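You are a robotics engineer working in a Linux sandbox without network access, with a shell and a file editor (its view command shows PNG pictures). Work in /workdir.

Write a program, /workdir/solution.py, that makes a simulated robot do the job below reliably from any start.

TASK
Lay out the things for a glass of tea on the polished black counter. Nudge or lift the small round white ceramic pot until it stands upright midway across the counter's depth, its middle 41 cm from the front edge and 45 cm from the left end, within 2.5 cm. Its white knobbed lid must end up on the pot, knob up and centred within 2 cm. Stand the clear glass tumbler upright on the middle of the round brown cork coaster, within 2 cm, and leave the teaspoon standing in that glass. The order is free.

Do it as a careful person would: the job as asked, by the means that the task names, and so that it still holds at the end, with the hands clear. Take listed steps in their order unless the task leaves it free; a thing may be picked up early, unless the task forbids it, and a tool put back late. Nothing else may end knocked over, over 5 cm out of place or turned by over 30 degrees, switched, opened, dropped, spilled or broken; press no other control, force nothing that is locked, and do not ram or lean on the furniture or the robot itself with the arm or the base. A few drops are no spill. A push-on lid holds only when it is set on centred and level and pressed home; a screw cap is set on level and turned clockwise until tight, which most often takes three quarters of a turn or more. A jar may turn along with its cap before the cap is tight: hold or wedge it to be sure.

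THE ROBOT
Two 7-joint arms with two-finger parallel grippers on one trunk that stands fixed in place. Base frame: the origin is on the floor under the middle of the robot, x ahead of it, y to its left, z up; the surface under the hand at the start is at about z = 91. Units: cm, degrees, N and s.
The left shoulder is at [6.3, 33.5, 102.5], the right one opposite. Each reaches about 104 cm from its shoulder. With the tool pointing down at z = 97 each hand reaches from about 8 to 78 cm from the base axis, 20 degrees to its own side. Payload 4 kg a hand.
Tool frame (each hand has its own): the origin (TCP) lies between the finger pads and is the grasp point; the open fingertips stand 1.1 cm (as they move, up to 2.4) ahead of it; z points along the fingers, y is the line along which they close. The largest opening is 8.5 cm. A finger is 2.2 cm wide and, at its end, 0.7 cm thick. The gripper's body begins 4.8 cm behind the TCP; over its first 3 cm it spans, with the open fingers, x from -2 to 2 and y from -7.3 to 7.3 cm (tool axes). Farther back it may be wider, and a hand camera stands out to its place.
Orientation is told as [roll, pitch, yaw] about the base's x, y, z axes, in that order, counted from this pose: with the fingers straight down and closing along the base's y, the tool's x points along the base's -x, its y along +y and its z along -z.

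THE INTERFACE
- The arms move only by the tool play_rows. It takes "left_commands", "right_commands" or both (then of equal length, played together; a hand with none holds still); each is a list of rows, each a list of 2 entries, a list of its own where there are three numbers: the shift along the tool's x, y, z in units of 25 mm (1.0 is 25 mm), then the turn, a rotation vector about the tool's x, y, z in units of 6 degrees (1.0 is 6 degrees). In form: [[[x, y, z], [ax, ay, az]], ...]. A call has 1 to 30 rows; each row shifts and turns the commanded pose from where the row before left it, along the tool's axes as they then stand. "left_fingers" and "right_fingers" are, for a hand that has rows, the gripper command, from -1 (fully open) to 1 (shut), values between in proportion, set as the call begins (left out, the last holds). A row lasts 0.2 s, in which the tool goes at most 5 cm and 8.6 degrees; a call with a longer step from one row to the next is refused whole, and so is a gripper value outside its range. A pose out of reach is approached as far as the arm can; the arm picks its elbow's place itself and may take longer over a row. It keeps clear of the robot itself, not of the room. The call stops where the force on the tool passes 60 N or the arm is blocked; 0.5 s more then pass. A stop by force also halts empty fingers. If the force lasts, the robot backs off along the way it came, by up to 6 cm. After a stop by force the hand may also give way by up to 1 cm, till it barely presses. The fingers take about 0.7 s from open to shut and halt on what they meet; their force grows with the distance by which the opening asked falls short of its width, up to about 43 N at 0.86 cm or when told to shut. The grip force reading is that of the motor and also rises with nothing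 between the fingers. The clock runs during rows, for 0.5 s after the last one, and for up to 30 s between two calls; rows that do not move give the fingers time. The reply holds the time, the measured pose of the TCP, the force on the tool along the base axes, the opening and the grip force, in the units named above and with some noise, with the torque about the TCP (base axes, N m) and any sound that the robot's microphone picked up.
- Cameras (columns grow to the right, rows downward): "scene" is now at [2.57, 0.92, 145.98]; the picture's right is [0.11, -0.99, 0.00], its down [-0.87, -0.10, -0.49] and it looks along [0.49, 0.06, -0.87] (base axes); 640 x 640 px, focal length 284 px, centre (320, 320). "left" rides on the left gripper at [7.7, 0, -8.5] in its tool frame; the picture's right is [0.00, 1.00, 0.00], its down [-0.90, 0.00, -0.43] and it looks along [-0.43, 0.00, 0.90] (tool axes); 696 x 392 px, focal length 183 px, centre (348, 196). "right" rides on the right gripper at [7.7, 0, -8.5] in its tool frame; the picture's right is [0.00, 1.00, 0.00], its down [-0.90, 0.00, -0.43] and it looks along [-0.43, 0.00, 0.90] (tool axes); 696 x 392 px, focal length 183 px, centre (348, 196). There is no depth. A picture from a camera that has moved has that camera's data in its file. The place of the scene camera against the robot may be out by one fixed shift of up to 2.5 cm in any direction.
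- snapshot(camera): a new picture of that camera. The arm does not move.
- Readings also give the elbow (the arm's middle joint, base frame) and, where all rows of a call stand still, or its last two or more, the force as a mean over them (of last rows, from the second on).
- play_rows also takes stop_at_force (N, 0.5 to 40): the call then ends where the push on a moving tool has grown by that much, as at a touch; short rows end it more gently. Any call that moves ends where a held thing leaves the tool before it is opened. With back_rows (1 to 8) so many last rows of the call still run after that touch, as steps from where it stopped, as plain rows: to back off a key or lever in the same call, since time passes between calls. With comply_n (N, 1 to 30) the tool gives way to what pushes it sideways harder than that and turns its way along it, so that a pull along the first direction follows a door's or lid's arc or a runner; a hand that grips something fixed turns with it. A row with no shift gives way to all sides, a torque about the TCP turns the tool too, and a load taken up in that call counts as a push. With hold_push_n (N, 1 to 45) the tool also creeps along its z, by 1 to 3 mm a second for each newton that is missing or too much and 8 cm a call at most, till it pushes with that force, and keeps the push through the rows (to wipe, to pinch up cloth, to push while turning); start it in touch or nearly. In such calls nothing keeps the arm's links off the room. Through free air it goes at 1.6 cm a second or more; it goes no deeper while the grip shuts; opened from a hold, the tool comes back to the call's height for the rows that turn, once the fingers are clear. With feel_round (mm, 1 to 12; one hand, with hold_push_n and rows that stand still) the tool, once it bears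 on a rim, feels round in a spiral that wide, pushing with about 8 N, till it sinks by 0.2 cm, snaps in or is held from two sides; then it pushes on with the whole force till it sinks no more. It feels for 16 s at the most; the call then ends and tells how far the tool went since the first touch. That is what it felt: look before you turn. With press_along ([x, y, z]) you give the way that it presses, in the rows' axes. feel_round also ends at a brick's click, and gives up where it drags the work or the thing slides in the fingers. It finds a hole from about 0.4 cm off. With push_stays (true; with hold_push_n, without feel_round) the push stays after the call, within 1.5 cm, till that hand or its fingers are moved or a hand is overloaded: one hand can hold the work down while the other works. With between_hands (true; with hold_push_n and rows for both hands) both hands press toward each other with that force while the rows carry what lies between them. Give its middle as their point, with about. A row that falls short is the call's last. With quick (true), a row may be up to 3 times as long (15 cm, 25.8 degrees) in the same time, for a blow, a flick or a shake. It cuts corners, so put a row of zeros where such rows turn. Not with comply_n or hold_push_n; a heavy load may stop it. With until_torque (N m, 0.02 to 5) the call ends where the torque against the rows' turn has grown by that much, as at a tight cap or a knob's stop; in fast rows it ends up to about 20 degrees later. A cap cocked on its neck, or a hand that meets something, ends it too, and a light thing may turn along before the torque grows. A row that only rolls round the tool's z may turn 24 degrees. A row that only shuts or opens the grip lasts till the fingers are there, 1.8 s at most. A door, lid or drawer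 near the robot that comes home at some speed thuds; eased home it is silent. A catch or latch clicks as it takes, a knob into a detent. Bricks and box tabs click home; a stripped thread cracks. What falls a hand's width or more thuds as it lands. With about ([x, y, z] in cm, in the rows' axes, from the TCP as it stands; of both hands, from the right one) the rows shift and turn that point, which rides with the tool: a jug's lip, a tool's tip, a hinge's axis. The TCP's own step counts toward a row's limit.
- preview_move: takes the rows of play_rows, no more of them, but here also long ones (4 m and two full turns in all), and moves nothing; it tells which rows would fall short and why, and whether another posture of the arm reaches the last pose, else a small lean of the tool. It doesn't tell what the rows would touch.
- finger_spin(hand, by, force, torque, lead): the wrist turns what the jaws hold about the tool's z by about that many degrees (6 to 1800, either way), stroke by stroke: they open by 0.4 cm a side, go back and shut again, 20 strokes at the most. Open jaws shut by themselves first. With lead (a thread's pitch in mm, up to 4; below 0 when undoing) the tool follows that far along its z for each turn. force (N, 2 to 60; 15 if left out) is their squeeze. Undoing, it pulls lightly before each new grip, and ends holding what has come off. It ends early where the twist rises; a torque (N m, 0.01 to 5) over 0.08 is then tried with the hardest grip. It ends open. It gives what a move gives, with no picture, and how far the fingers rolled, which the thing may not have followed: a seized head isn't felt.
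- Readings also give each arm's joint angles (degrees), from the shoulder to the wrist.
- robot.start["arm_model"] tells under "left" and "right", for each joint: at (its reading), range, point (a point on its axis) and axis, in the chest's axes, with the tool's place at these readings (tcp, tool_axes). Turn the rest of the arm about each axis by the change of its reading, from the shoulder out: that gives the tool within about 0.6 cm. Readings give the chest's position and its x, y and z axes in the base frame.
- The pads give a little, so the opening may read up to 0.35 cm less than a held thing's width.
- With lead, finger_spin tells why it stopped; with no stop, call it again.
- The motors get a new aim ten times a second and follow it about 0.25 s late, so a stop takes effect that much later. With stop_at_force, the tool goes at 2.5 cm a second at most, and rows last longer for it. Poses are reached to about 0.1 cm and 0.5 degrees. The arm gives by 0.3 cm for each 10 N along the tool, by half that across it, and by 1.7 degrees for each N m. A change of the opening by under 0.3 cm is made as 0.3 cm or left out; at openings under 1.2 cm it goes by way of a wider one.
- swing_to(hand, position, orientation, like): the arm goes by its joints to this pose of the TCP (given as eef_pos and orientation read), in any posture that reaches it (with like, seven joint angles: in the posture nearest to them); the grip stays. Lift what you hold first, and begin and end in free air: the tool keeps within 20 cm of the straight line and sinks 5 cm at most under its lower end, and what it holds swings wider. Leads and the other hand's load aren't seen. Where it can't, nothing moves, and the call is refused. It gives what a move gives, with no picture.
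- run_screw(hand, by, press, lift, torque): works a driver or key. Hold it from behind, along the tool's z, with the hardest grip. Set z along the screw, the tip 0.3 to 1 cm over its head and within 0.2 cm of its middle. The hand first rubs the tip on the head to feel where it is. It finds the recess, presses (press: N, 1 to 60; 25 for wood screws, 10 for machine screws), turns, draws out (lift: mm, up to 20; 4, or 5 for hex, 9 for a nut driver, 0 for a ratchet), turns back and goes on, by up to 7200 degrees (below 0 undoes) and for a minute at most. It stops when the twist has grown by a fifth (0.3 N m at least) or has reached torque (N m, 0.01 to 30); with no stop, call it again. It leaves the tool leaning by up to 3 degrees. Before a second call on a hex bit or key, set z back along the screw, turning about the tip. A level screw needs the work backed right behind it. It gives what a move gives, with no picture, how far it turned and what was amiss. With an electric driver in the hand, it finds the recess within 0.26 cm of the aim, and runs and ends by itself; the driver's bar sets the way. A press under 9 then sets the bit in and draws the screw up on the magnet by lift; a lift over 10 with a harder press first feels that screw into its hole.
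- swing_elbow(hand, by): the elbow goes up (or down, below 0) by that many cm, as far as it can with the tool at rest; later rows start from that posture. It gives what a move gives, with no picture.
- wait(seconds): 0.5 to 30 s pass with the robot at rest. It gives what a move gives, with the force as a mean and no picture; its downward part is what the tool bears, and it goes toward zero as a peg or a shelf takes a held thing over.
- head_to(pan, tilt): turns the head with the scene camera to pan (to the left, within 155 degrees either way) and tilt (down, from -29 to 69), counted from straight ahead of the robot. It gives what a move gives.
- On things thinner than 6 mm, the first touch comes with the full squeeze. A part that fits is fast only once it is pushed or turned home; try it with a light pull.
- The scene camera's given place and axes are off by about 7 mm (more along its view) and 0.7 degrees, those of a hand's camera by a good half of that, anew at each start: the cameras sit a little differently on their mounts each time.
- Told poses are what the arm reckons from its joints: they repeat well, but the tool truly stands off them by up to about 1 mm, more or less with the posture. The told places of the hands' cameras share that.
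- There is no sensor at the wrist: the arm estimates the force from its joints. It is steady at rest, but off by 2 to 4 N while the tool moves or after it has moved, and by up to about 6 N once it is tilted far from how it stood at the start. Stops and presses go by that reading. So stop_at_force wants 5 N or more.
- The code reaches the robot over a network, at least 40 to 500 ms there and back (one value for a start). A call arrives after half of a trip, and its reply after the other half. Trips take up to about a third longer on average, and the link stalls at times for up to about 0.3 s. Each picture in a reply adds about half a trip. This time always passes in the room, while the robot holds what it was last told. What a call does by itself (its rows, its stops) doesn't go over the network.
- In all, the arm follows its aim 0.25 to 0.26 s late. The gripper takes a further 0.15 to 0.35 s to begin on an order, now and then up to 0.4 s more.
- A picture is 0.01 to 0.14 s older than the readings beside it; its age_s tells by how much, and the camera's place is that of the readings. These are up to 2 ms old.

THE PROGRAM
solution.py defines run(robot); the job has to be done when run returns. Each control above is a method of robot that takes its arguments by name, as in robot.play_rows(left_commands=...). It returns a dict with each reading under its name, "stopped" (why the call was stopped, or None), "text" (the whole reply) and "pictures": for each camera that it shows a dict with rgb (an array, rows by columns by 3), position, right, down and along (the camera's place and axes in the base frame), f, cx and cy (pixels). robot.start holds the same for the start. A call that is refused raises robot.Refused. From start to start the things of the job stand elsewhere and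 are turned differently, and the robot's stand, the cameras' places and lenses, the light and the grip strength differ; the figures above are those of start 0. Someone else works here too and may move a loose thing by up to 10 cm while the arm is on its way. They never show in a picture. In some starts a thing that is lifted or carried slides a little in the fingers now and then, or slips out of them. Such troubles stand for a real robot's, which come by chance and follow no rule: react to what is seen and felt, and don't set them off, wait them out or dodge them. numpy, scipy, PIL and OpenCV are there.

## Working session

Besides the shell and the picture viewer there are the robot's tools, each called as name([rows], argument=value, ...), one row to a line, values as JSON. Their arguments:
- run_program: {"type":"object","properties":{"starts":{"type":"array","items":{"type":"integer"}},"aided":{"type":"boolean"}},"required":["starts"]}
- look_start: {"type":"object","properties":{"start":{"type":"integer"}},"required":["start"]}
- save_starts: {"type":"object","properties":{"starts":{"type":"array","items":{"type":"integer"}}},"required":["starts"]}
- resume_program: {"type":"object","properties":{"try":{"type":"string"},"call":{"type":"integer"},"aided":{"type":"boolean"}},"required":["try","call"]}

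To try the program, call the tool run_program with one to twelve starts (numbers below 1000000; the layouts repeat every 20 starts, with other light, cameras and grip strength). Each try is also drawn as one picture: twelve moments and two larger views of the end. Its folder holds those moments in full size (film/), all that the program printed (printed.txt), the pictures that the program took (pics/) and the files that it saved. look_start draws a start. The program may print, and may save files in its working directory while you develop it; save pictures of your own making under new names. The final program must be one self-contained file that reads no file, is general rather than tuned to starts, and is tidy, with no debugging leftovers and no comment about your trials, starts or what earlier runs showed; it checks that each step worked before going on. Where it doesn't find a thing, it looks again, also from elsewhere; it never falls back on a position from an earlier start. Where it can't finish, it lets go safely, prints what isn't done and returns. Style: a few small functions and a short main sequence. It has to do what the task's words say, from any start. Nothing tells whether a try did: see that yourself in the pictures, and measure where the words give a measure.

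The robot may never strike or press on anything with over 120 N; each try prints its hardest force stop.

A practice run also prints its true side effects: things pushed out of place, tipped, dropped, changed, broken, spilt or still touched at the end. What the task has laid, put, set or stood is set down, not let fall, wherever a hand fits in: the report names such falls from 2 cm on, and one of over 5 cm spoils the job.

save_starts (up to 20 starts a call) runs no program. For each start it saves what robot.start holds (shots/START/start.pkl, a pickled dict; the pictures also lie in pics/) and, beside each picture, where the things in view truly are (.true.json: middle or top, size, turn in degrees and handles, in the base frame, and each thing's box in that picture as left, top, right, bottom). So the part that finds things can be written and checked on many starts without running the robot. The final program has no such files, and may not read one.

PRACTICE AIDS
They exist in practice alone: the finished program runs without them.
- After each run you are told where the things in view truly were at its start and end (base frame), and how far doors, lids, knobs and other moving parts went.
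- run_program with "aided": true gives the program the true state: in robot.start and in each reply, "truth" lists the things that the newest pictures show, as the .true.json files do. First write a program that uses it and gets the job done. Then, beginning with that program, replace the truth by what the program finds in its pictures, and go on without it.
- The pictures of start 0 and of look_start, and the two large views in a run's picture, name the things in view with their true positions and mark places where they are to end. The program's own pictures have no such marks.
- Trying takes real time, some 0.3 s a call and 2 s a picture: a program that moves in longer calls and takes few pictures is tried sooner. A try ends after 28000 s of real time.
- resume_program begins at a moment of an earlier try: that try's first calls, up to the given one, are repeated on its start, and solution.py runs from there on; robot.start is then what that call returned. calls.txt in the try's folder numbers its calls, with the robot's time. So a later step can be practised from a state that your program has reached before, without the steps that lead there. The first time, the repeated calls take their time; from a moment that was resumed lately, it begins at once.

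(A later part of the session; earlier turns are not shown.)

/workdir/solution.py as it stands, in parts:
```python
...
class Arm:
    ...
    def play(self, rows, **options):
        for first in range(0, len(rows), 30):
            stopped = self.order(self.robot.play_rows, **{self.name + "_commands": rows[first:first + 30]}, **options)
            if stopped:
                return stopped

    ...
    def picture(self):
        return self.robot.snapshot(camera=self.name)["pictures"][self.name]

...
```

run_program(starts=[140,141,142,143,144,145,146,147,148,149], aided=false)

```text
start 140: the program ran to its end; ended at 236 s after 121 calls; force stops 0; side effects: none; picture: runs/035_start140/film.png
truly, at the start (base frame, cm): sugar bowl middle [40.5, -11.3, 94.2], turned 10.0 degrees; granite counter top [62.0, -35.0, 91.0], turned -90.0 degrees; sugar bowl lid middle [36.2, 23.8, 92.8], turned -19.0 degrees; tumbler middle [31.6, -33.2, 95.6], turned 14.0 degrees; coaster middle [55.2, -36.4, 91.3], turned -159.0 degrees; teaspoon middle [31.5, 0.7, 91.8], turned -5.0 degrees; glass top [31.6, -33.2, 92.2], turned 14.0 degrees; mortar middle [59.0, 27.7, 95.5], turned -90.0 degrees; grinder dial middle [70.2, -11.9, 98.2], turned to 0.0 degrees (shut 0.0, open 144.0); grinder jar middle [76.9, -6.1, 110.9], turned 115.0 degrees; grinder jar lid middle [77.9, -8.3, 117.2], turned 115.0 degrees; mixer grinder middle [77.9, -8.3, 98.8], turned -65.0 degrees; top drawer middle [47.2, 29.0, 77.9], slid to 0.0 (shut 0.0, open 47.5); pestle middle [61.0, 39.2, 92.9], turned -2.0 degrees; kettle switch middle [74.3, -29.8, 94.8], turned to 0.0 degrees (shut 0.0, open 14.0)
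truly, at the end (base frame, cm): sugar bowl middle [64.3, 14.6, 94.2], turned 40.0 degrees; granite counter top [62.0, -35.0, 91.0], turned -90.0 degrees; sugar bowl lid middle [64.3, 14.7, 98.6], turned 26.0 degrees; tumbler middle [55.1, -36.4, 96.2], turned -1.0 degrees; coaster middle [55.2, -36.4, 91.3], turned -159.0 degrees; teaspoon middle [56.2, -37.6, 98.7], turned 132.0 degrees; glass top [55.1, -36.4, 92.8], turned -1.0 degrees; mortar middle [59.0, 27.7, 95.5], turned -90.0 degrees; pestle middle [61.0, 39.2, 92.9], turned -2.0 degrees; top drawer middle [47.2, 29.0, 77.9], slid to 0.0 (shut 0.0, open 47.5); grinder dial middle [70.2, -11.9, 98.2], turned to 0.0 degrees (shut 0.0, open 144.0); kettle switch middle [74.3, -29.8, 94.8], turned to 0.0 degrees (shut 0.0, open 14.0)
truly, parts that move: grinder dial turns from 0 (shut) to 144 (open) degrees: 0 at the start, 0 to 0 on the way, 0 at the end; top drawer slides from 0 (shut) to 475 (open) mm: 0 at the start, 0 to 0 on the way, 0 at the end; kettle switch turns from 0 (shut) to 14 (open) degrees: 0 at the start, 0 to 0 on the way, 0 at the end; kettle lid turns from 0 (shut) to 82 (open) degrees: -0 at the start, -0 to -0 on the way, -0 at the end; timer dial turns from 0 (shut) to 355 (open) degrees: 0 at the start, 0 to 0 on the way, 0 at the end; second drawer slides from 0 (shut) to 475 (open) mm: 0 at the start, 0 to 0 on the way, 0 at the end
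All is laid out.

start 141: the program ran to its end; ended at 222 s after 119 calls; force stops 0; side effects: none; picture: runs/035_start141/film.png
truly, at the start (base frame, cm): sugar bowl middle [38.5, 8.8, 94.2], turned 167.0 degrees; granite counter top [62.0, -40.0, 91.0], turned -90.0 degrees; sugar bowl lid middle [29.7, 22.7, 92.8], turned 97.0 degrees; tumbler middle [34.8, -4.6, 95.6], turned -165.0 degrees; coaster middle [55.3, -25.7, 91.3], turned 24.0 degrees; teaspoon middle [34.2, 41.5, 91.8], turned 101.0 degrees; glass top [34.8, -4.6, 92.2], turned -165.0 degrees; mortar middle [49.9, 36.0, 95.5], turned -90.0 degrees; pestle middle [51.9, 47.5, 92.9], turned -2.0 degrees; top drawer middle [47.2, 24.0, 77.9], slid to 0.0 (shut 0.0, open 47.5); grinder dial middle [70.2, -16.9, 98.2], turned to 0.0 degrees (shut 0.0, open 144.0); grinder jar middle [76.9, -11.1, 110.9], turned 115.0 degrees; grinder jar lid middle [77.9, -13.3, 117.2], turned 115.0 degrees
truly, at the end (base frame, cm): sugar bowl middle [64.2, 9.6, 94.2], turned -177.0 degrees; granite counter top [62.0, -40.0, 91.0], turned -90.0 degrees; sugar bowl lid middle [64.1, 9.5, 98.6], turned 37.0 degrees; tumbler middle [55.4, -25.8, 96.2], turned 121.0 degrees; coaster middle [55.3, -25.7, 91.3], turned 24.0 degrees; teaspoon middle [57.0, -26.2, 98.7], turned 168.0 degrees; glass top [55.4, -25.8, 92.8], turned 121.0 degrees; mortar middle [49.9, 36.0, 95.5], turned -90.0 degrees; pestle middle [51.9, 47.5, 92.9], turned -2.0 degrees; top drawer middle [47.2, 24.0, 77.9], slid to 0.0 (shut 0.0, open 47.5); grinder dial middle [70.2, -16.9, 98.2], turned to 0.0 degrees (shut 0.0, open 144.0); kettle switch middle [74.3, -34.8, 94.8], turned to 0.0 degrees (shut 0.0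, open 14.0); grinder jar lid middle [77.9, -13.3, 117.2], turned 115.0 degrees
truly, parts that move: top drawer slides from 0 (shut) to 475 (open) mm: 0 at the start, 0 to 0 on the way, 0 at the end; grinder dial turns from 0 (shut) to 144 (open) degrees: 0 at the start, 0 to 0 on the way, 0 at the end; kettle switch turns from 0 (shut) to 14 (open) degrees: 0 at the start, 0 to 0 on the way, 0 at the end; kettle lid turns from 0 (shut) to 82 (open) degrees: -0 at the start, -0 to -0 on the way, -0 at the end; second drawer slides from 0 (shut) to 475 (open) mm: 0 at the start, 0 to 0 on the way, 0 at the end; timer dial turns from 0 (shut) to 355 (open) degrees: 0 at the start, 0 to 0 on the way, 0 at the end
All is laid out.

start 142: the program ran to its end; ended at 252 s after 136 calls; force stops 0; side effects: none; picture: runs/035_start142/film.png
truly, at the start (base frame, cm): sugar bowl middle [61.1, -6.7, 94.2], turned -163.0 degrees; granite counter top [72.0, -40.0, 91.0], turned -90.0 degrees; sugar bowl lid middle [40.2, 7.1, 92.8], turned -14.0 degrees; tumbler middle [38.8, -32.6, 95.6], turned -2.0 degrees; coaster middle [66.6, -22.8, 91.3], turned -125.0 degrees; teaspoon middle [43.9, 24.0, 91.8], turned -165.0 degrees; glass top [38.8, -32.6, 92.2], turned -2.0 degrees; mortar middle [69.0, 31.2, 95.5], turned -90.0 degrees
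truly, at the end (base frame, cm): sugar bowl middle [74.3, 9.6, 94.2], turned -149.0 degrees; granite counter top [72.0, -40.0, 91.0], turned -90.0 degrees; sugar bowl lid middle [74.3, 9.5, 98.6], turned 16.0 degrees; tumbler middle [66.4, -22.8, 96.2], turned -2.0 degrees; coaster middle [66.6, -22.8, 91.3], turned -125.0 degrees; teaspoon middle [67.5, -21.6, 98.7], turned -135.0 degrees; glass top [66.4, -22.8, 92.8], turned -2.0 degrees; mortar middle [69.0, 31.2, 95.5], turned -90.0 degrees; pestle middle [71.0, 42.7, 92.9], turned -2.0 degrees; top drawer middle [57.2, 24.0, 77.9], slid to 0.0 (shut 0.0, open 47.5)
truly, parts that move: top drawer slides from 0 (shut) to 475 (open) mm: 0 at the start, 0 to 0 on the way, 0 at the end; grinder dial turns from 0 (shut) to 144 (open) degrees: 0 at the start, 0 to 0 on the way, 0 at the end; kettle switch turns from 0 (shut) to 14 (open) degrees: 0 at the start, 0 to 0 on the way, 0 at the end; kettle lid turns from 0 (shut) to 82 (open) degrees: -0 at the start, -0 to -0 on the way, -0 at the end; timer dial turns from 0 (shut) to 355 (open) degrees: 0 at the start, 0 to 0 on the way, 0 at the end; second drawer slides from 0 (shut) to 475 (open) mm: 0 at the start, 0 to 0 on the way, 0 at the end
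All is laid out.

start 143: the program ran to its end; ended at 306 s after 157 calls; force stops 0; side effects: none; picture: runs/035_start143/film.png
truly, at the start (base frame, cm): sugar bowl middle [51.9, 3.4, 94.2], turned -142.0 degrees; granite counter top [67.0, -40.0, 91.0], turned -90.0 degrees; sugar bowl lid middle [39.8, 28.9, 92.8], turned 144.0 degrees; tumbler middle [34.2, 6.5, 95.6], turned -13.0 degrees; coaster middle [61.1, -18.6, 91.3], turned 76.0 degrees; teaspoon middle [50.3, 27.0, 91.8], turned 88.0 degrees; mortar middle [64.0, 40.1, 95.5], turned -90.0 degrees; top drawer middle [52.2, 24.0, 77.9], slid to 0.0 (shut 0.0, open 47.5); grinder dial middle [75.2, -16.9, 98.2], turned to 0.0 degrees (shut 0.0, open 144.0); pestle middle [66.0, 51.6, 92.9], turned -2.0 degrees
truly, at the end (base frame, cm): sugar bowl middle [69.6, 9.4, 94.2], turned -131.0 degrees; granite counter top [67.0, -40.0, 91.0], turned -90.0 degrees; sugar bowl lid middle [69.6, 9.3, 98.6], turned 114.0 degrees; tumbler middle [61.1, -18.5, 96.2], turned 1.0 degrees; coaster middle [61.1, -18.6, 91.3], turned 76.0 degrees; teaspoon middle [61.5, -20.1, 98.7], turned 105.0 degrees; glass top [61.1, -18.5, 92.8], turned 1.0 degrees; mortar middle [64.0, 40.1, 95.5], turned -90.0 degrees; top drawer middle [52.2, 24.0, 77.9], slid to 0.0 (shut 0.0, open 47.5); grinder dial middle [75.2, -16.9, 98.2], turned to 0.0 degrees (shut 0.0, open 144.0)
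truly, parts that move: top drawer slides from 0 (shut) to 475 (open) mm: 0 at the start, 0 to 0 on the way, 0 at the end; grinder dial turns from 0 (shut) to 144 (open) degrees: 0 at the start, 0 to 0 on the way, 0 at the end; kettle switch turns from 0 (shut) to 14 (open) degrees: 0 at the start, 0 to 0 on the way, 0 at the end; kettle lid turns from 0 (shut) to 82 (open) degrees: -0 at the start, -0 to -0 on the way, -0 at the end; second drawer slides from 0 (shut) to 475 (open) mm: 0 at the start, 0 to 0 on the way, 0 at the end; timer dial turns from 0 (shut) to 355 (open) degrees: 0 at the start, 0 to 0 on the way, 0 at the end; third drawer slides from 0 (shut) to 475 (open) mm: 0 at the start, 0 to 0 on the way, 0 at the end
Looking again: stopped in row 7 (left hand): the held thing left the tool; the commanded pose is now the measured one
All is laid out.

start 144: the program ran to its end; ended at 259 s after 134 calls; force stops 0; side effects: none; picture: runs/035_start144/film.png
truly, at the start (base frame, cm): sugar bowl middle [57.1, 5.9, 94.2], turned 173.0 degrees; granite counter top [67.0, -40.0, 91.0], turned -90.0 degrees; sugar bowl lid middle [33.1, -0.4, 92.8], turned 174.0 degrees; tumbler middle [38.4, -19.7, 95.6], turned 83.0 degrees; coaster middle [51.2, -14.8, 91.3], turned 45.0 degrees; teaspoon middle [42.5, 39.4, 91.8], turned -79.0 degrees; glass top [38.4, -19.7, 92.2], turned 83.0 degrees; top drawer middle [52.2, 24.0, 77.9], slid to 0.0 (shut 0.0, open 47.5); mortar middle [67.0, 36.0, 95.5], turned -90.0 degrees
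truly, at the end (base frame, cm): sugar bowl middle [69.3, 9.4, 94.2], turned -172.0 degrees; granite counter top [67.0, -40.0, 91.0], turned -90.0 degrees; sugar bowl lid middle [69.2, 9.4, 98.6], turned -125.0 degrees; tumbler middle [51.3, -14.9, 96.2], turned 83.0 degrees; coaster middle [51.2, -14.8, 91.3], turned 45.0 degrees; teaspoon middle [52.9, -15.3, 98.7], turned 161.0 degrees; glass top [51.3, -14.9, 92.8], turned 83.0 degrees; mortar middle [67.0, 36.0, 95.5], turned -90.0 degrees; top drawer middle [52.2, 24.0, 77.9], slid to 0.0 (shut 0.0, open 47.5); grinder dial middle [75.2, -16.9, 98.2], turned to 0.0 degrees (shut 0.0, open 144.0); pestle middle [69.1, 47.5, 92.9], turned -2.0 degrees
truly, parts that move: top drawer slides from 0 (shut) to 475 (open) mm: 0 at the start, 0 to 0 on the way, 0 at the end; grinder dial turns from 0 (shut) to 144 (open) degrees: 0 at the start, 0 to 0 on the way, 0 at the end; kettle switch turns from 0 (shut) to 14 (open) degrees: 0 at the start, 0 to 0 on the way, 0 at the end; kettle lid turns from 0 (shut) to 82 (open) degrees: -0 at the start, -0 to -0 on the way, -0 at the end; timer dial turns from 0 (shut) to 355 (open) degrees: 0 at the start, 0 to 0 on the way, 0 at the end; second drawer slides from 0 (shut) to 475 (open) mm: 0 at the start, 0 to 0 on the way, 0 at the end
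All is laid out.

start 145: the program ran to its end; ended at 298 s after 145 calls; force stops 0; side effects: none; picture: runs/035_start145/film.png
truly, at the start (base frame, cm): sugar bowl middle [44.4, -14.5, 94.2], turned 145.0 degrees; granite counter top [67.0, -40.0, 91.0], turned -90.0 degrees; sugar bowl lid middle [55.3, 10.1, 92.8], turned -55.0 degrees; tumbler middle [53.3, -28.0, 95.6], turned 7.0 degrees; coaster middle [61.9, -9.7, 91.3], turned 6.0 degrees; teaspoon middle [35.7, 19.0, 91.8], turned 134.0 degrees; glass top [53.3, -28.0, 92.2], turned 7.0 degrees
truly, at the end (base frame, cm): sugar bowl middle [69.4, 9.5, 94.2], turned -166.0 degrees; granite counter top [67.0, -40.0, 91.0], turned -90.0 degrees; sugar bowl lid middle [69.2, 9.4, 98.6], turned -99.0 degrees; tumbler middle [61.8, -9.8, 96.2], turned 33.0 degrees; coaster middle [61.9, -9.7, 91.3], turned 6.0 degrees; teaspoon middle [62.3, -11.4, 98.7], turned 104.0 degrees; glass top [61.8, -9.8, 92.8], turned 33.0 degrees; mortar middle [69.2, 36.0, 95.5], turned -90.0 degrees; top drawer middle [52.2, 24.0, 77.9], slid to 0.0 (shut 0.0, open 47.5)
truly, parts that move: top drawer slides from 0 (shut) to 475 (open) mm: 0 at the start, 0 to 0 on the way, 0 at the end; grinder dial turns from 0 (shut) to 144 (open) degrees: 0 at the start, 0 to 0 on the way, 0 at the end; kettle switch turns from 0 (shut) to 14 (open) degrees: 0 at the start, 0 to 0 on the way, 0 at the end; kettle lid turns from 0 (shut) to 82 (open) degrees: -0 at the start, -0 to -0 on the way, -0 at the end; timer dial turns from 0 (shut) to 355 (open) degrees: 0 at the start, 0 to 0 on the way, 0 at the end; second drawer slides from 0 (shut) to 475 (open) mm: 0 at the start, 0 to 0 on the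 way, 0 at the end
Looking again: the pot is not seen where it should be
All is laid out.

start 146: the program ran to its end; ended at 216 s after 117 calls; force stops 0; side effects: none; picture: runs/035_start146/film.png
truly, at the start (base frame, cm): sugar bowl middle [40.4, -5.4, 94.2], turned -57.0 degrees; granite counter top [67.0, -40.0, 91.0], turned -90.0 degrees; sugar bowl lid middle [47.3, 22.7, 92.8], turned 37.0 degrees; tumbler middle [55.9, -11.0, 95.6], turned -127.0 degrees; coaster middle [56.7, -26.6, 91.3], turned -144.0 degrees; teaspoon middle [39.9, 7.9, 91.8], turned 24.0 degrees; grinder dial middle [75.2, -16.9, 98.2], turned to 0.0 degrees (shut 0.0, open 144.0); mortar middle [64.0, 24.6, 95.5], turned -90.0 degrees; grinder jar middle [81.9, -11.1, 110.9], turned 115.0 degrees; grinder jar lid middle [82.9, -13.2, 117.2], turned 115.0 degrees; mixer grinder middle [82.9, -13.2, 98.8], turned -65.0 degrees; kettle switch middle [79.3, -34.8, 94.8], turned to 0.0 degrees (shut 0.0, open 14.0)
truly, at the end (base frame, cm): sugar bowl middle [69.5, 9.5, 94.2], turned -42.0 degrees; granite counter top [67.0, -40.0, 91.0], turned -90.0 degrees; sugar bowl lid middle [69.4, 9.5, 98.6], turned 47.0 degrees; tumbler middle [56.6, -26.7, 96.2], turned -156.0 degrees; coaster middle [56.7, -26.6, 91.3], turned -144.0 degrees; teaspoon middle [57.9, -27.7, 98.7], turned 147.0 degrees; glass top [56.6, -26.7, 92.8], turned -156.0 degrees; mortar middle [64.0, 24.6, 95.5], turned -90.0 degrees; pestle middle [66.0, 36.1, 92.9], turned -2.0 degrees; top drawer middle [52.2, 24.0, 77.9], slid to 0.0 (shut 0.0, open 47.5)
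truly, parts that move: grinder dial turns from 0 (shut) to 144 (open) degrees: 0 at the start, 0 to 0 on the way, 0 at the end; kettle switch turns from 0 (shut) to 14 (open) degrees: 0 at the start, 0 to 0 on the way, 0 at the end; top drawer slides from 0 (shut) to 475 (open) mm: 0 at the start, 0 to 0 on the way, 0 at the end; kettle lid turns from 0 (shut) to 82 (open) degrees: -0 at the start, -0 to -0 on the way, -0 at the end; timer dial turns from 0 (shut) to 355 (open) degrees: 0 at the start, 0 to 0 on the way, 0 at the end; second drawer slides from 0 (shut) to 475 (open) mm: 0 at the start, 0 to 0 on the way, 0 at the end
All is laid out.

start 147: the program ran to its end; ended at 736 s after 335 calls; force stops 0; side effects: none; picture: runs/035_start147/film.png
truly, at the start (base frame, cm): sugar bowl middle [51.5, 14.2, 94.2], turned -17.0 degrees; granite counter top [62.0, -40.0, 91.0], turned -90.0 degrees; sugar bowl lid middle [28.1, 15.6, 92.8], turned -179.0 degrees; tumbler middle [35.5, -12.9, 95.6], turned -120.0 degrees; coaster middle [33.2, -28.5, 91.3], turned -35.0 degrees; teaspoon middle [29.7, 35.1, 91.8], turned -149.0 degrees; glass top [35.5, -12.9, 92.2], turned -120.0 degrees; grinder dial middle [70.2, -16.9, 98.2], turned to 0.0 degrees (shut 0.0, open 144.0); grinder jar middle [76.9, -11.1, 110.9], turned 115.0 degrees; grinder jar lid middle [77.9, -13.3, 117.2], turned 115.0 degrees; mortar middle [49.2, 36.0, 95.5], turned -90.0 degrees; mixer grinder middle [77.9, -13.3, 98.8], turned -65.0 degrees; kettle switch middle [74.3, -34.8, 94.8], turned to 0.0 degrees (shut 0.0, open 14.0)
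truly, at the end (base frame, cm): sugar bowl middle [64.3, 9.4, 94.2], turned -10.0 degrees; granite counter top [62.0, -40.0, 91.0], turned -90.0 degrees; sugar bowl lid middle [64.2, 9.4, 98.6], turned -120.0 degrees; tumbler middle [33.6, -28.4, 96.2], turned -136.0 degrees; coaster middle [33.2, -28.5, 91.3], turned -35.0 degrees; teaspoon middle [32.9, -29.9, 98.7], turned 65.0 degrees; glass top [33.6, -28.4, 92.8], turned -136.0 degrees; mortar middle [49.2, 36.0, 95.5], turned -90.0 degrees; pestle middle [51.2, 47.5, 92.9], turned -2.0 degrees; grinder dial middle [70.2, -16.9, 98.2], turned to 0.0 degrees (shut 0.0, open 144.0); top drawer middle [47.2, 24.0, 77.9], slid to 0.0 (shut 0.0, open 47.5); kettle switch middle [74.3, -34.8, 94.8], turned to 0.0 degrees (shut 0.0, open 14.0); grinder jar lid middle [77.9, -13.3, 117.2], turned 115.0 degrees; grinder jar middle [76.9, -11.1, 110.9], turned 115.0 degrees; kettle lid middle [83.5, -31.5, 110.5], turned to -0.0 degrees (shut 0.0, open 82.0)
truly, parts that move: grinder dial turns from 0 (shut) to 144 (open) degrees: 0 at the start, 0 to 0 on the way, 0 at the end; kettle switch turns from 0 (shut) to 14 (open) degrees: 0 at the start, 0 to 0 on the way, 0 at the end; top drawer slides from 0 (shut) to 475 (open) mm: 0 at the start, 0 to 0 on the way, 0 at the end; kettle lid turns from 0 (shut) to 82 (open) degrees: -0 at the start, -0 to -0 on the way, -0 at the end; second drawer slides from 0 (shut) to 475 (open) mm: 0 at the start, 0 to 0 on the way, 0 at the end; timer dial turns from 0 (shut) to 355 (open) degrees: 0 at the start, 0 to 0 on the way, 0 at the end
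Looking again: the glass is not seen where it should be
Looking again: stopped in row 4 (left hand): the held thing left the tool; the commanded pose is now the measured one
Looking again: stopped in row 7 (left hand): the held thing left the tool; the commanded pose is now the measured one
Looking again: stopped in row 7 (left hand): the held thing left the tool; the commanded pose is now the measured one
Looking again: stopped in row 4 (left hand): the held thing left the tool; the commanded pose is now the measured one
Looking again: stopped in row 17 (left hand): the held thing left the tool; the commanded pose is now the measured one
All is laid out.

start 148: the program ran to its end; ended at 255 s after 144 calls; force stops 0; side effects: none; picture: runs/035_start148/film.png
truly, at the start (base frame, cm): sugar bowl middle [33.1, 5.5, 94.2], turned -74.0 degrees; granite counter top [62.0, -35.0, 91.0], turned -90.0 degrees; sugar bowl lid middle [47.7, 19.4, 92.8], turned 169.0 degrees; tumbler middle [27.1, -28.7, 95.6], turned 125.0 degrees; coaster middle [47.2, -18.0, 91.3], turned 147.0 degrees; teaspoon middle [31.6, 33.3, 91.8], turned -70.0 degrees; glass top [27.1, -28.7, 92.2], turned 125.0 degrees; mortar middle [50.6, 41.0, 95.5], turned -90.0 degrees; grinder dial middle [70.2, -11.9, 98.2], turned to 0.0 degrees (shut 0.0, open 144.0); top drawer middle [47.2, 29.0, 77.9], slid to 0.0 (shut 0.0, open 47.5); grinder jar lid middle [77.9, -8.3, 117.2], turned 115.0 degrees; grinder jar middle [76.9, -6.1, 110.9], turned 115.0 degrees
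truly, at the end (base frame, cm): sugar bowl middle [64.2, 14.3, 94.2], turned -63.0 degrees; granite counter top [62.0, -35.0, 91.0], turned -90.0 degrees; sugar bowl lid middle [64.2, 14.3, 98.6], turned 139.0 degrees; tumbler middle [47.1, -18.0, 96.2], turned 141.0 degrees; coaster middle [47.2, -18.0, 91.3], turned 147.0 degrees; teaspoon middle [46.8, -19.6, 98.7], turned 83.0 degrees; glass top [47.1, -18.0, 92.8], turned 141.0 degrees; mortar middle [50.6, 41.0, 95.5], turned -90.0 degrees; pestle middle [52.6, 52.5, 92.9], turned -2.0 degrees; top drawer middle [47.2, 29.0, 77.9], slid to 0.0 (shut 0.0, open 47.5); kettle switch middle [74.3, -29.8, 94.8], turned to 0.0 degrees (shut 0.0, open 14.0); grinder dial middle [70.2, -11.9, 98.2], turned to 0.0 degrees (shut 0.0, open 144.0)
truly, parts that move: grinder dial turns from 0 (shut) to 144 (open) degrees: 0 at the start, 0 to 0 on the way, 0 at the end; top drawer slides from 0 (shut) to 475 (open) mm: 0 at the start, 0 to 0 on the way, 0 at the end; kettle switch turns from 0 (shut) to 14 (open) degrees: 0 at the start, 0 to 0 on the way, 0 at the end; kettle lid turns from 0 (shut) to 82 (open) degrees: -0 at the start, -0 to -0 on the way, -0 at the end; timer dial turns from 0 (shut) to 355 (open) degrees: 0 at the start, 0 to 0 on the way, 0 at the end; second drawer slides from 0 (shut) to 475 (open) mm: 0 at the start, 0 to 0 on the way, 0 at the end
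Looking again: the pot is not seen where it should be
All is laid out.

start 149: the program ran to its end; ended at 384 s after 195 calls; force stops 0; side effects: none; picture: runs/035_start149/film.png
truly, at the start (base frame, cm): sugar bowl middle [53.3, 9.3, 94.2], turned -140.0 degrees; granite counter top [67.0, -40.0, 91.0], turned -90.0 degrees; sugar bowl lid middle [33.0, -4.5, 92.8], turned 94.0 degrees; tumbler middle [45.2, -5.8, 95.6], turned 167.0 degrees; coaster middle [46.7, -42.0, 91.3], turned 78.0 degrees; teaspoon middle [36.6, 22.8, 91.8], turned -99.0 degrees; glass top [45.2, -5.8, 92.2], turned 167.0 degrees; mortar middle [64.0, 27.2, 95.5], turned -90.0 degrees; top drawer middle [52.2, 24.0, 77.9], slid to 0.0 (shut 0.0, open 47.5); grinder dial middle [75.2, -16.9, 98.2], turned to 0.0 degrees (shut 0.0, open 144.0); pestle middle [66.0, 38.7, 92.9], turned -2.0 degrees; grinder jar middle [81.9, -11.1, 110.9], turned 115.0 degrees; grinder jar lid middle [82.9, -13.2, 117.2], turned 115.0 degrees; kettle switch middle [79.3, -34.8, 94.8], turned to 0.0 degrees (shut 0.0, open 14.0)
truly, at the end (base frame, cm): sugar bowl middle [69.3, 9.9, 94.2], turned -128.0 degrees; granite counter top [67.0, -40.0, 91.0], turned -90.0 degrees; sugar bowl lid middle [69.3, 9.9, 98.6], turned 170.0 degrees; tumbler middle [46.5, -41.7, 96.2], turned 91.0 degrees; coaster middle [46.7, -42.0, 91.3], turned 78.0 degrees; teaspoon middle [47.5, -43.1, 98.7], turned 115.0 degrees; glass top [46.5, -41.7, 92.8], turned 91.0 degrees; mortar middle [64.0, 27.2, 95.5], turned -90.0 degrees; pestle middle [66.0, 38.7, 92.9], turned -2.0 degrees; top drawer middle [52.2, 24.0, 77.9], slid to 0.0 (shut 0.0, open 47.5)
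truly, parts that move: top drawer slides from 0 (shut) to 475 (open) mm: 0 at the start, 0 to 0 on the way, 0 at the end; grinder dial turns from 0 (shut) to 144 (open) degrees: 0 at the start, 0 to 0 on the way, 0 at the end; kettle switch turns from 0 (shut) to 14 (open) degrees: 0 at the start, 0 to 0 on the way, 0 at the end; kettle lid turns from 0 (shut) to 82 (open) degrees: -0 at the start, -0 to -0 on the way, -0 at the end; second drawer slides from 0 (shut) to 475 (open) mm: 0 at the start, 0 to 0 on the way, 0 at the end; timer dial turns from 0 (shut) to 355 (open) degrees: 0 at the start, 0 to 0 on the way, 0 at the end
Looking again: stopped in row 14 (left hand): the held thing left the tool; the commanded pose is now the measured one
Looking again: the right hand did not get where it was sent
All is laid out.
```

```bash
cd /workdir && cmp solution.py runs/035_start149/solution.py && echo same && cp solution.py dev/final_035.py && python3 - <<'E'
import cv2,numpy as np
ims=[]
for s in range(140,150):
    im=cv2.imread(f'/workdir/runs/035_start{s}/film.png'); import glob
    f=sorted(glob.glob(f'/workdir/runs/035_start{s}/film/*.png'))[-1]; im=cv2.imread(f); h,w=im.shape[:2]
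    c=cv2.resize(im[int(h*.2):int(h*.62),int(w*.22):int(w*.95)],(450,260),interpolation=cv2.INTER_CUBIC); cv2.putText(c,str(s),(5,250),0,.8,(0,255,255),2); ims.append(c)
ims+=[ims[0]*0]*2
cv2.imwrite('/workdir/pics/ends.png',np.vstack([np.hstack(ims[i:i+3]) for i in range(0,12,3)]))
E
cat runs/035_start149/printed.txt; sed -n '100,175p' runs/035_start149/calls.txt | cut -c1-60 | tr '\n' ';' | sed 's/play_rows/p/g; s/snapshot/S/g'; ls runs/035_start149/film
```

```text
same
Looking again: stopped in row 14 (left hand): the held thing left the tool; the commanded pose is now the measured one
Looking again: the right hand did not get where it was sent
All is laid out.
100 198.1 s p;101 198.3 s S;102 200.6 s p;103 200.9 s S;104 204.4 s p;105 204.6 s S;106 207.1 s p;107 207.3 s S;108 209.0 s p;109 209.2 s S;110 211.5 s p;111 211.7 s S;112 215.4 s p;113 215.6 s S;114 218.2 s p;115 218.3 s S;116 220.3 s p;117 220.4 s S;118 237.8 s p;119 240.2 s p;120 244.3 s p;121 244.5 s S;122 245.5 s p;123 245.7 s S;124 246.7 s p;125 249.8 s p;126 250.7 s p;127 252.8 s p;128 254.4 s p;129 256.1 s p;130 257.4 s p;131 259.5 s p;132 260.9 s p;133 264.9 s p;134 267.4 s p;135 267.6 s S;136 271.5 s p;137 273.2 s p;138 273.4 s S;139 275.1 s p;140 275.2 s S;141 279.0 s p;142 279.1 s S;143 281.1 s p;144 281.3 s S;145 283.4 s p;146 283.6 s S;147 285.9 s p;148 286.1 s S;149 290.6 s p;150 290.7 s S;151 292.7 s p;152 292.9 s S;153 294.9 s p;154 295.0 s S;155 312.6 s p;156 314.9 s p;157 317.8 s p;158 318.0 s S;159 319.0 s p;160 319.1 s S;161 320.1 s p;162 323.5 s p;163 324.4 s p;164 326.6 s p;165 328.1 s p;166 334.4 s p;167 334.5 s S;168 336.7 s p;169 337.6 s p;170 344.2 s p;171 345.8 s p;172 347.9 s p;173 349.6 s p;174 354.6 s p;175 357.1 s p;00_0s.png
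01_19s.png
02_61s.png
03_83s.png
04_100s.png
05_120s.png
06_156s.png
07_188s.png
08_220s.png
09_265s.png
10_334s.png
11_384s.png
```

View /workdir/pics/ends.png

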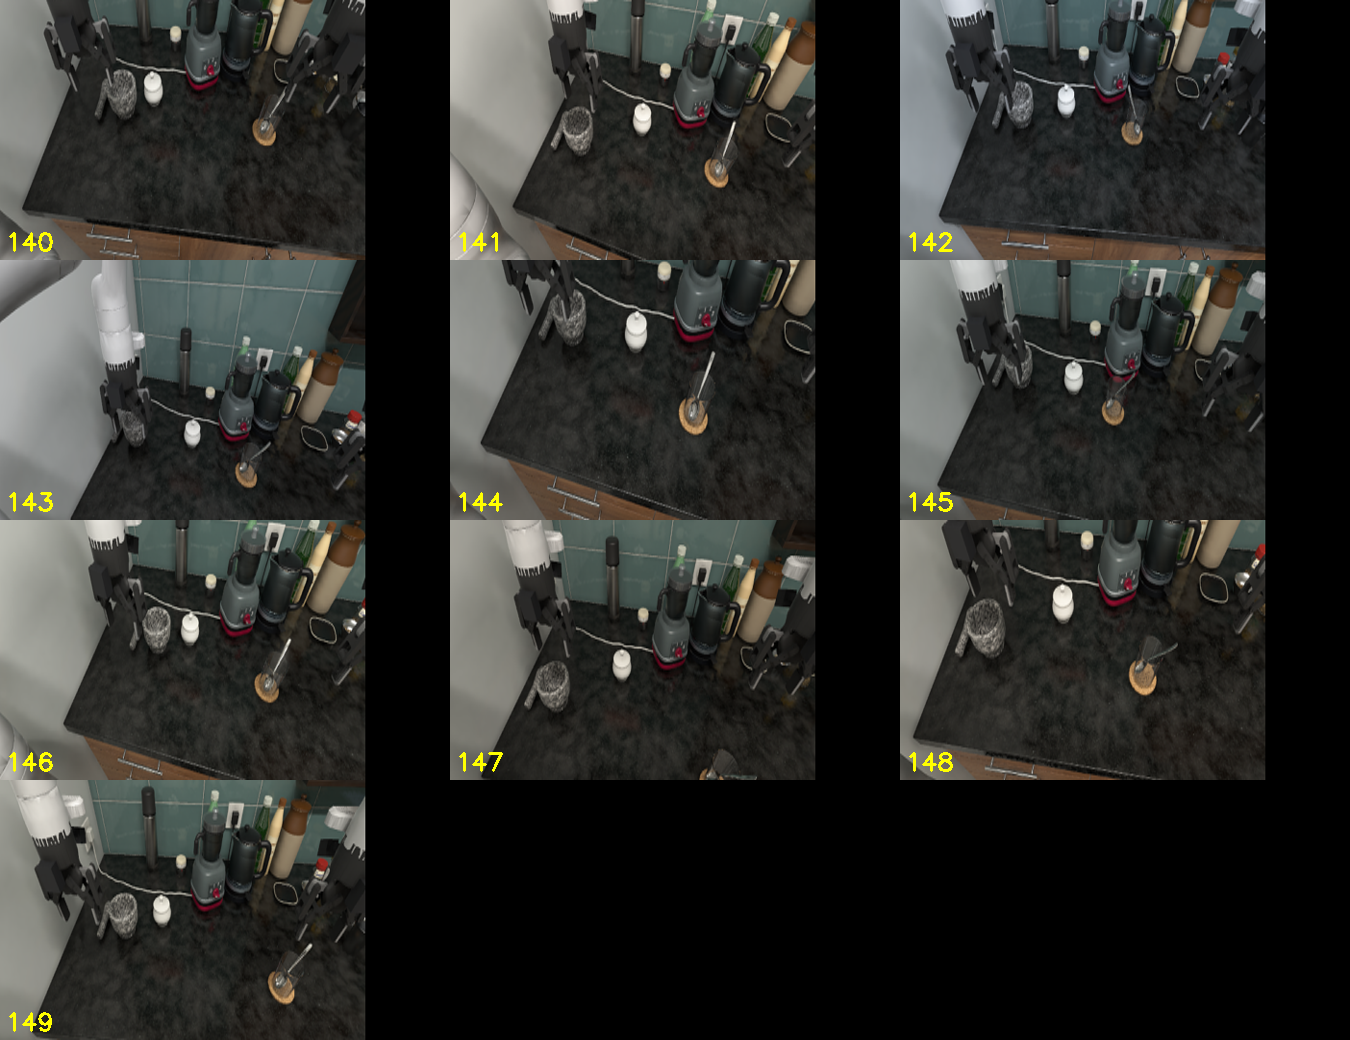

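View /workdir/runs/035_start149/film.png

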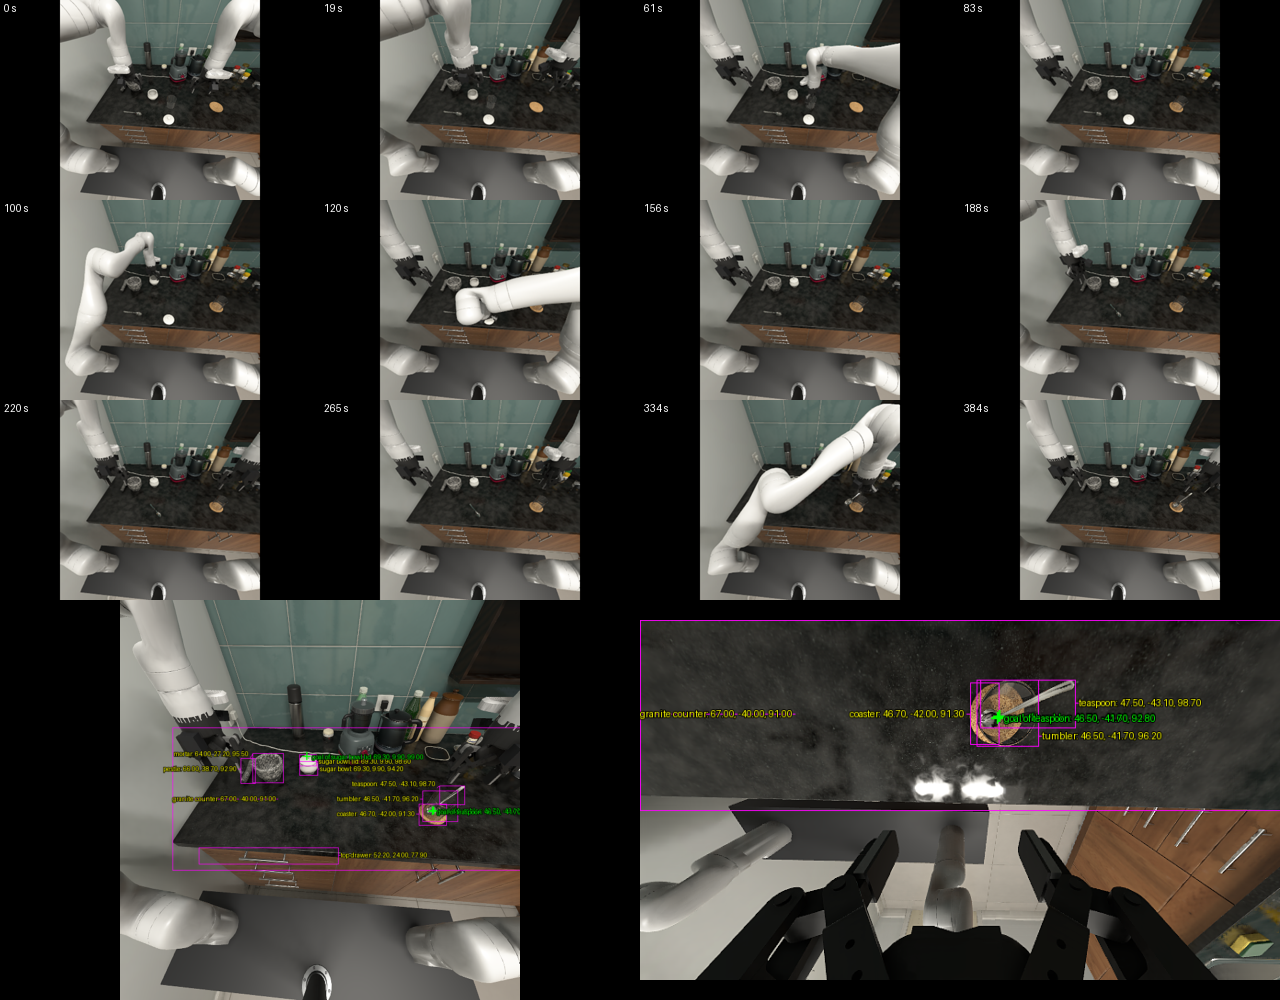

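```bash
cd /workdir; ls; cmp solution.py dev/final_035.py && echo same; wc -l solution.py; cat mk.sh
```

```text
__pycache__
dev
mk.sh
pics
runs
shots
solution.py
start0
same
732 solution.py
#!/bin/sh
if [ "$1" = final ]; then grep -v '# DEV$' dev/sol.py > solution.py; else cat dev/sol.py dev/wrap.py > solution.py; fi
```

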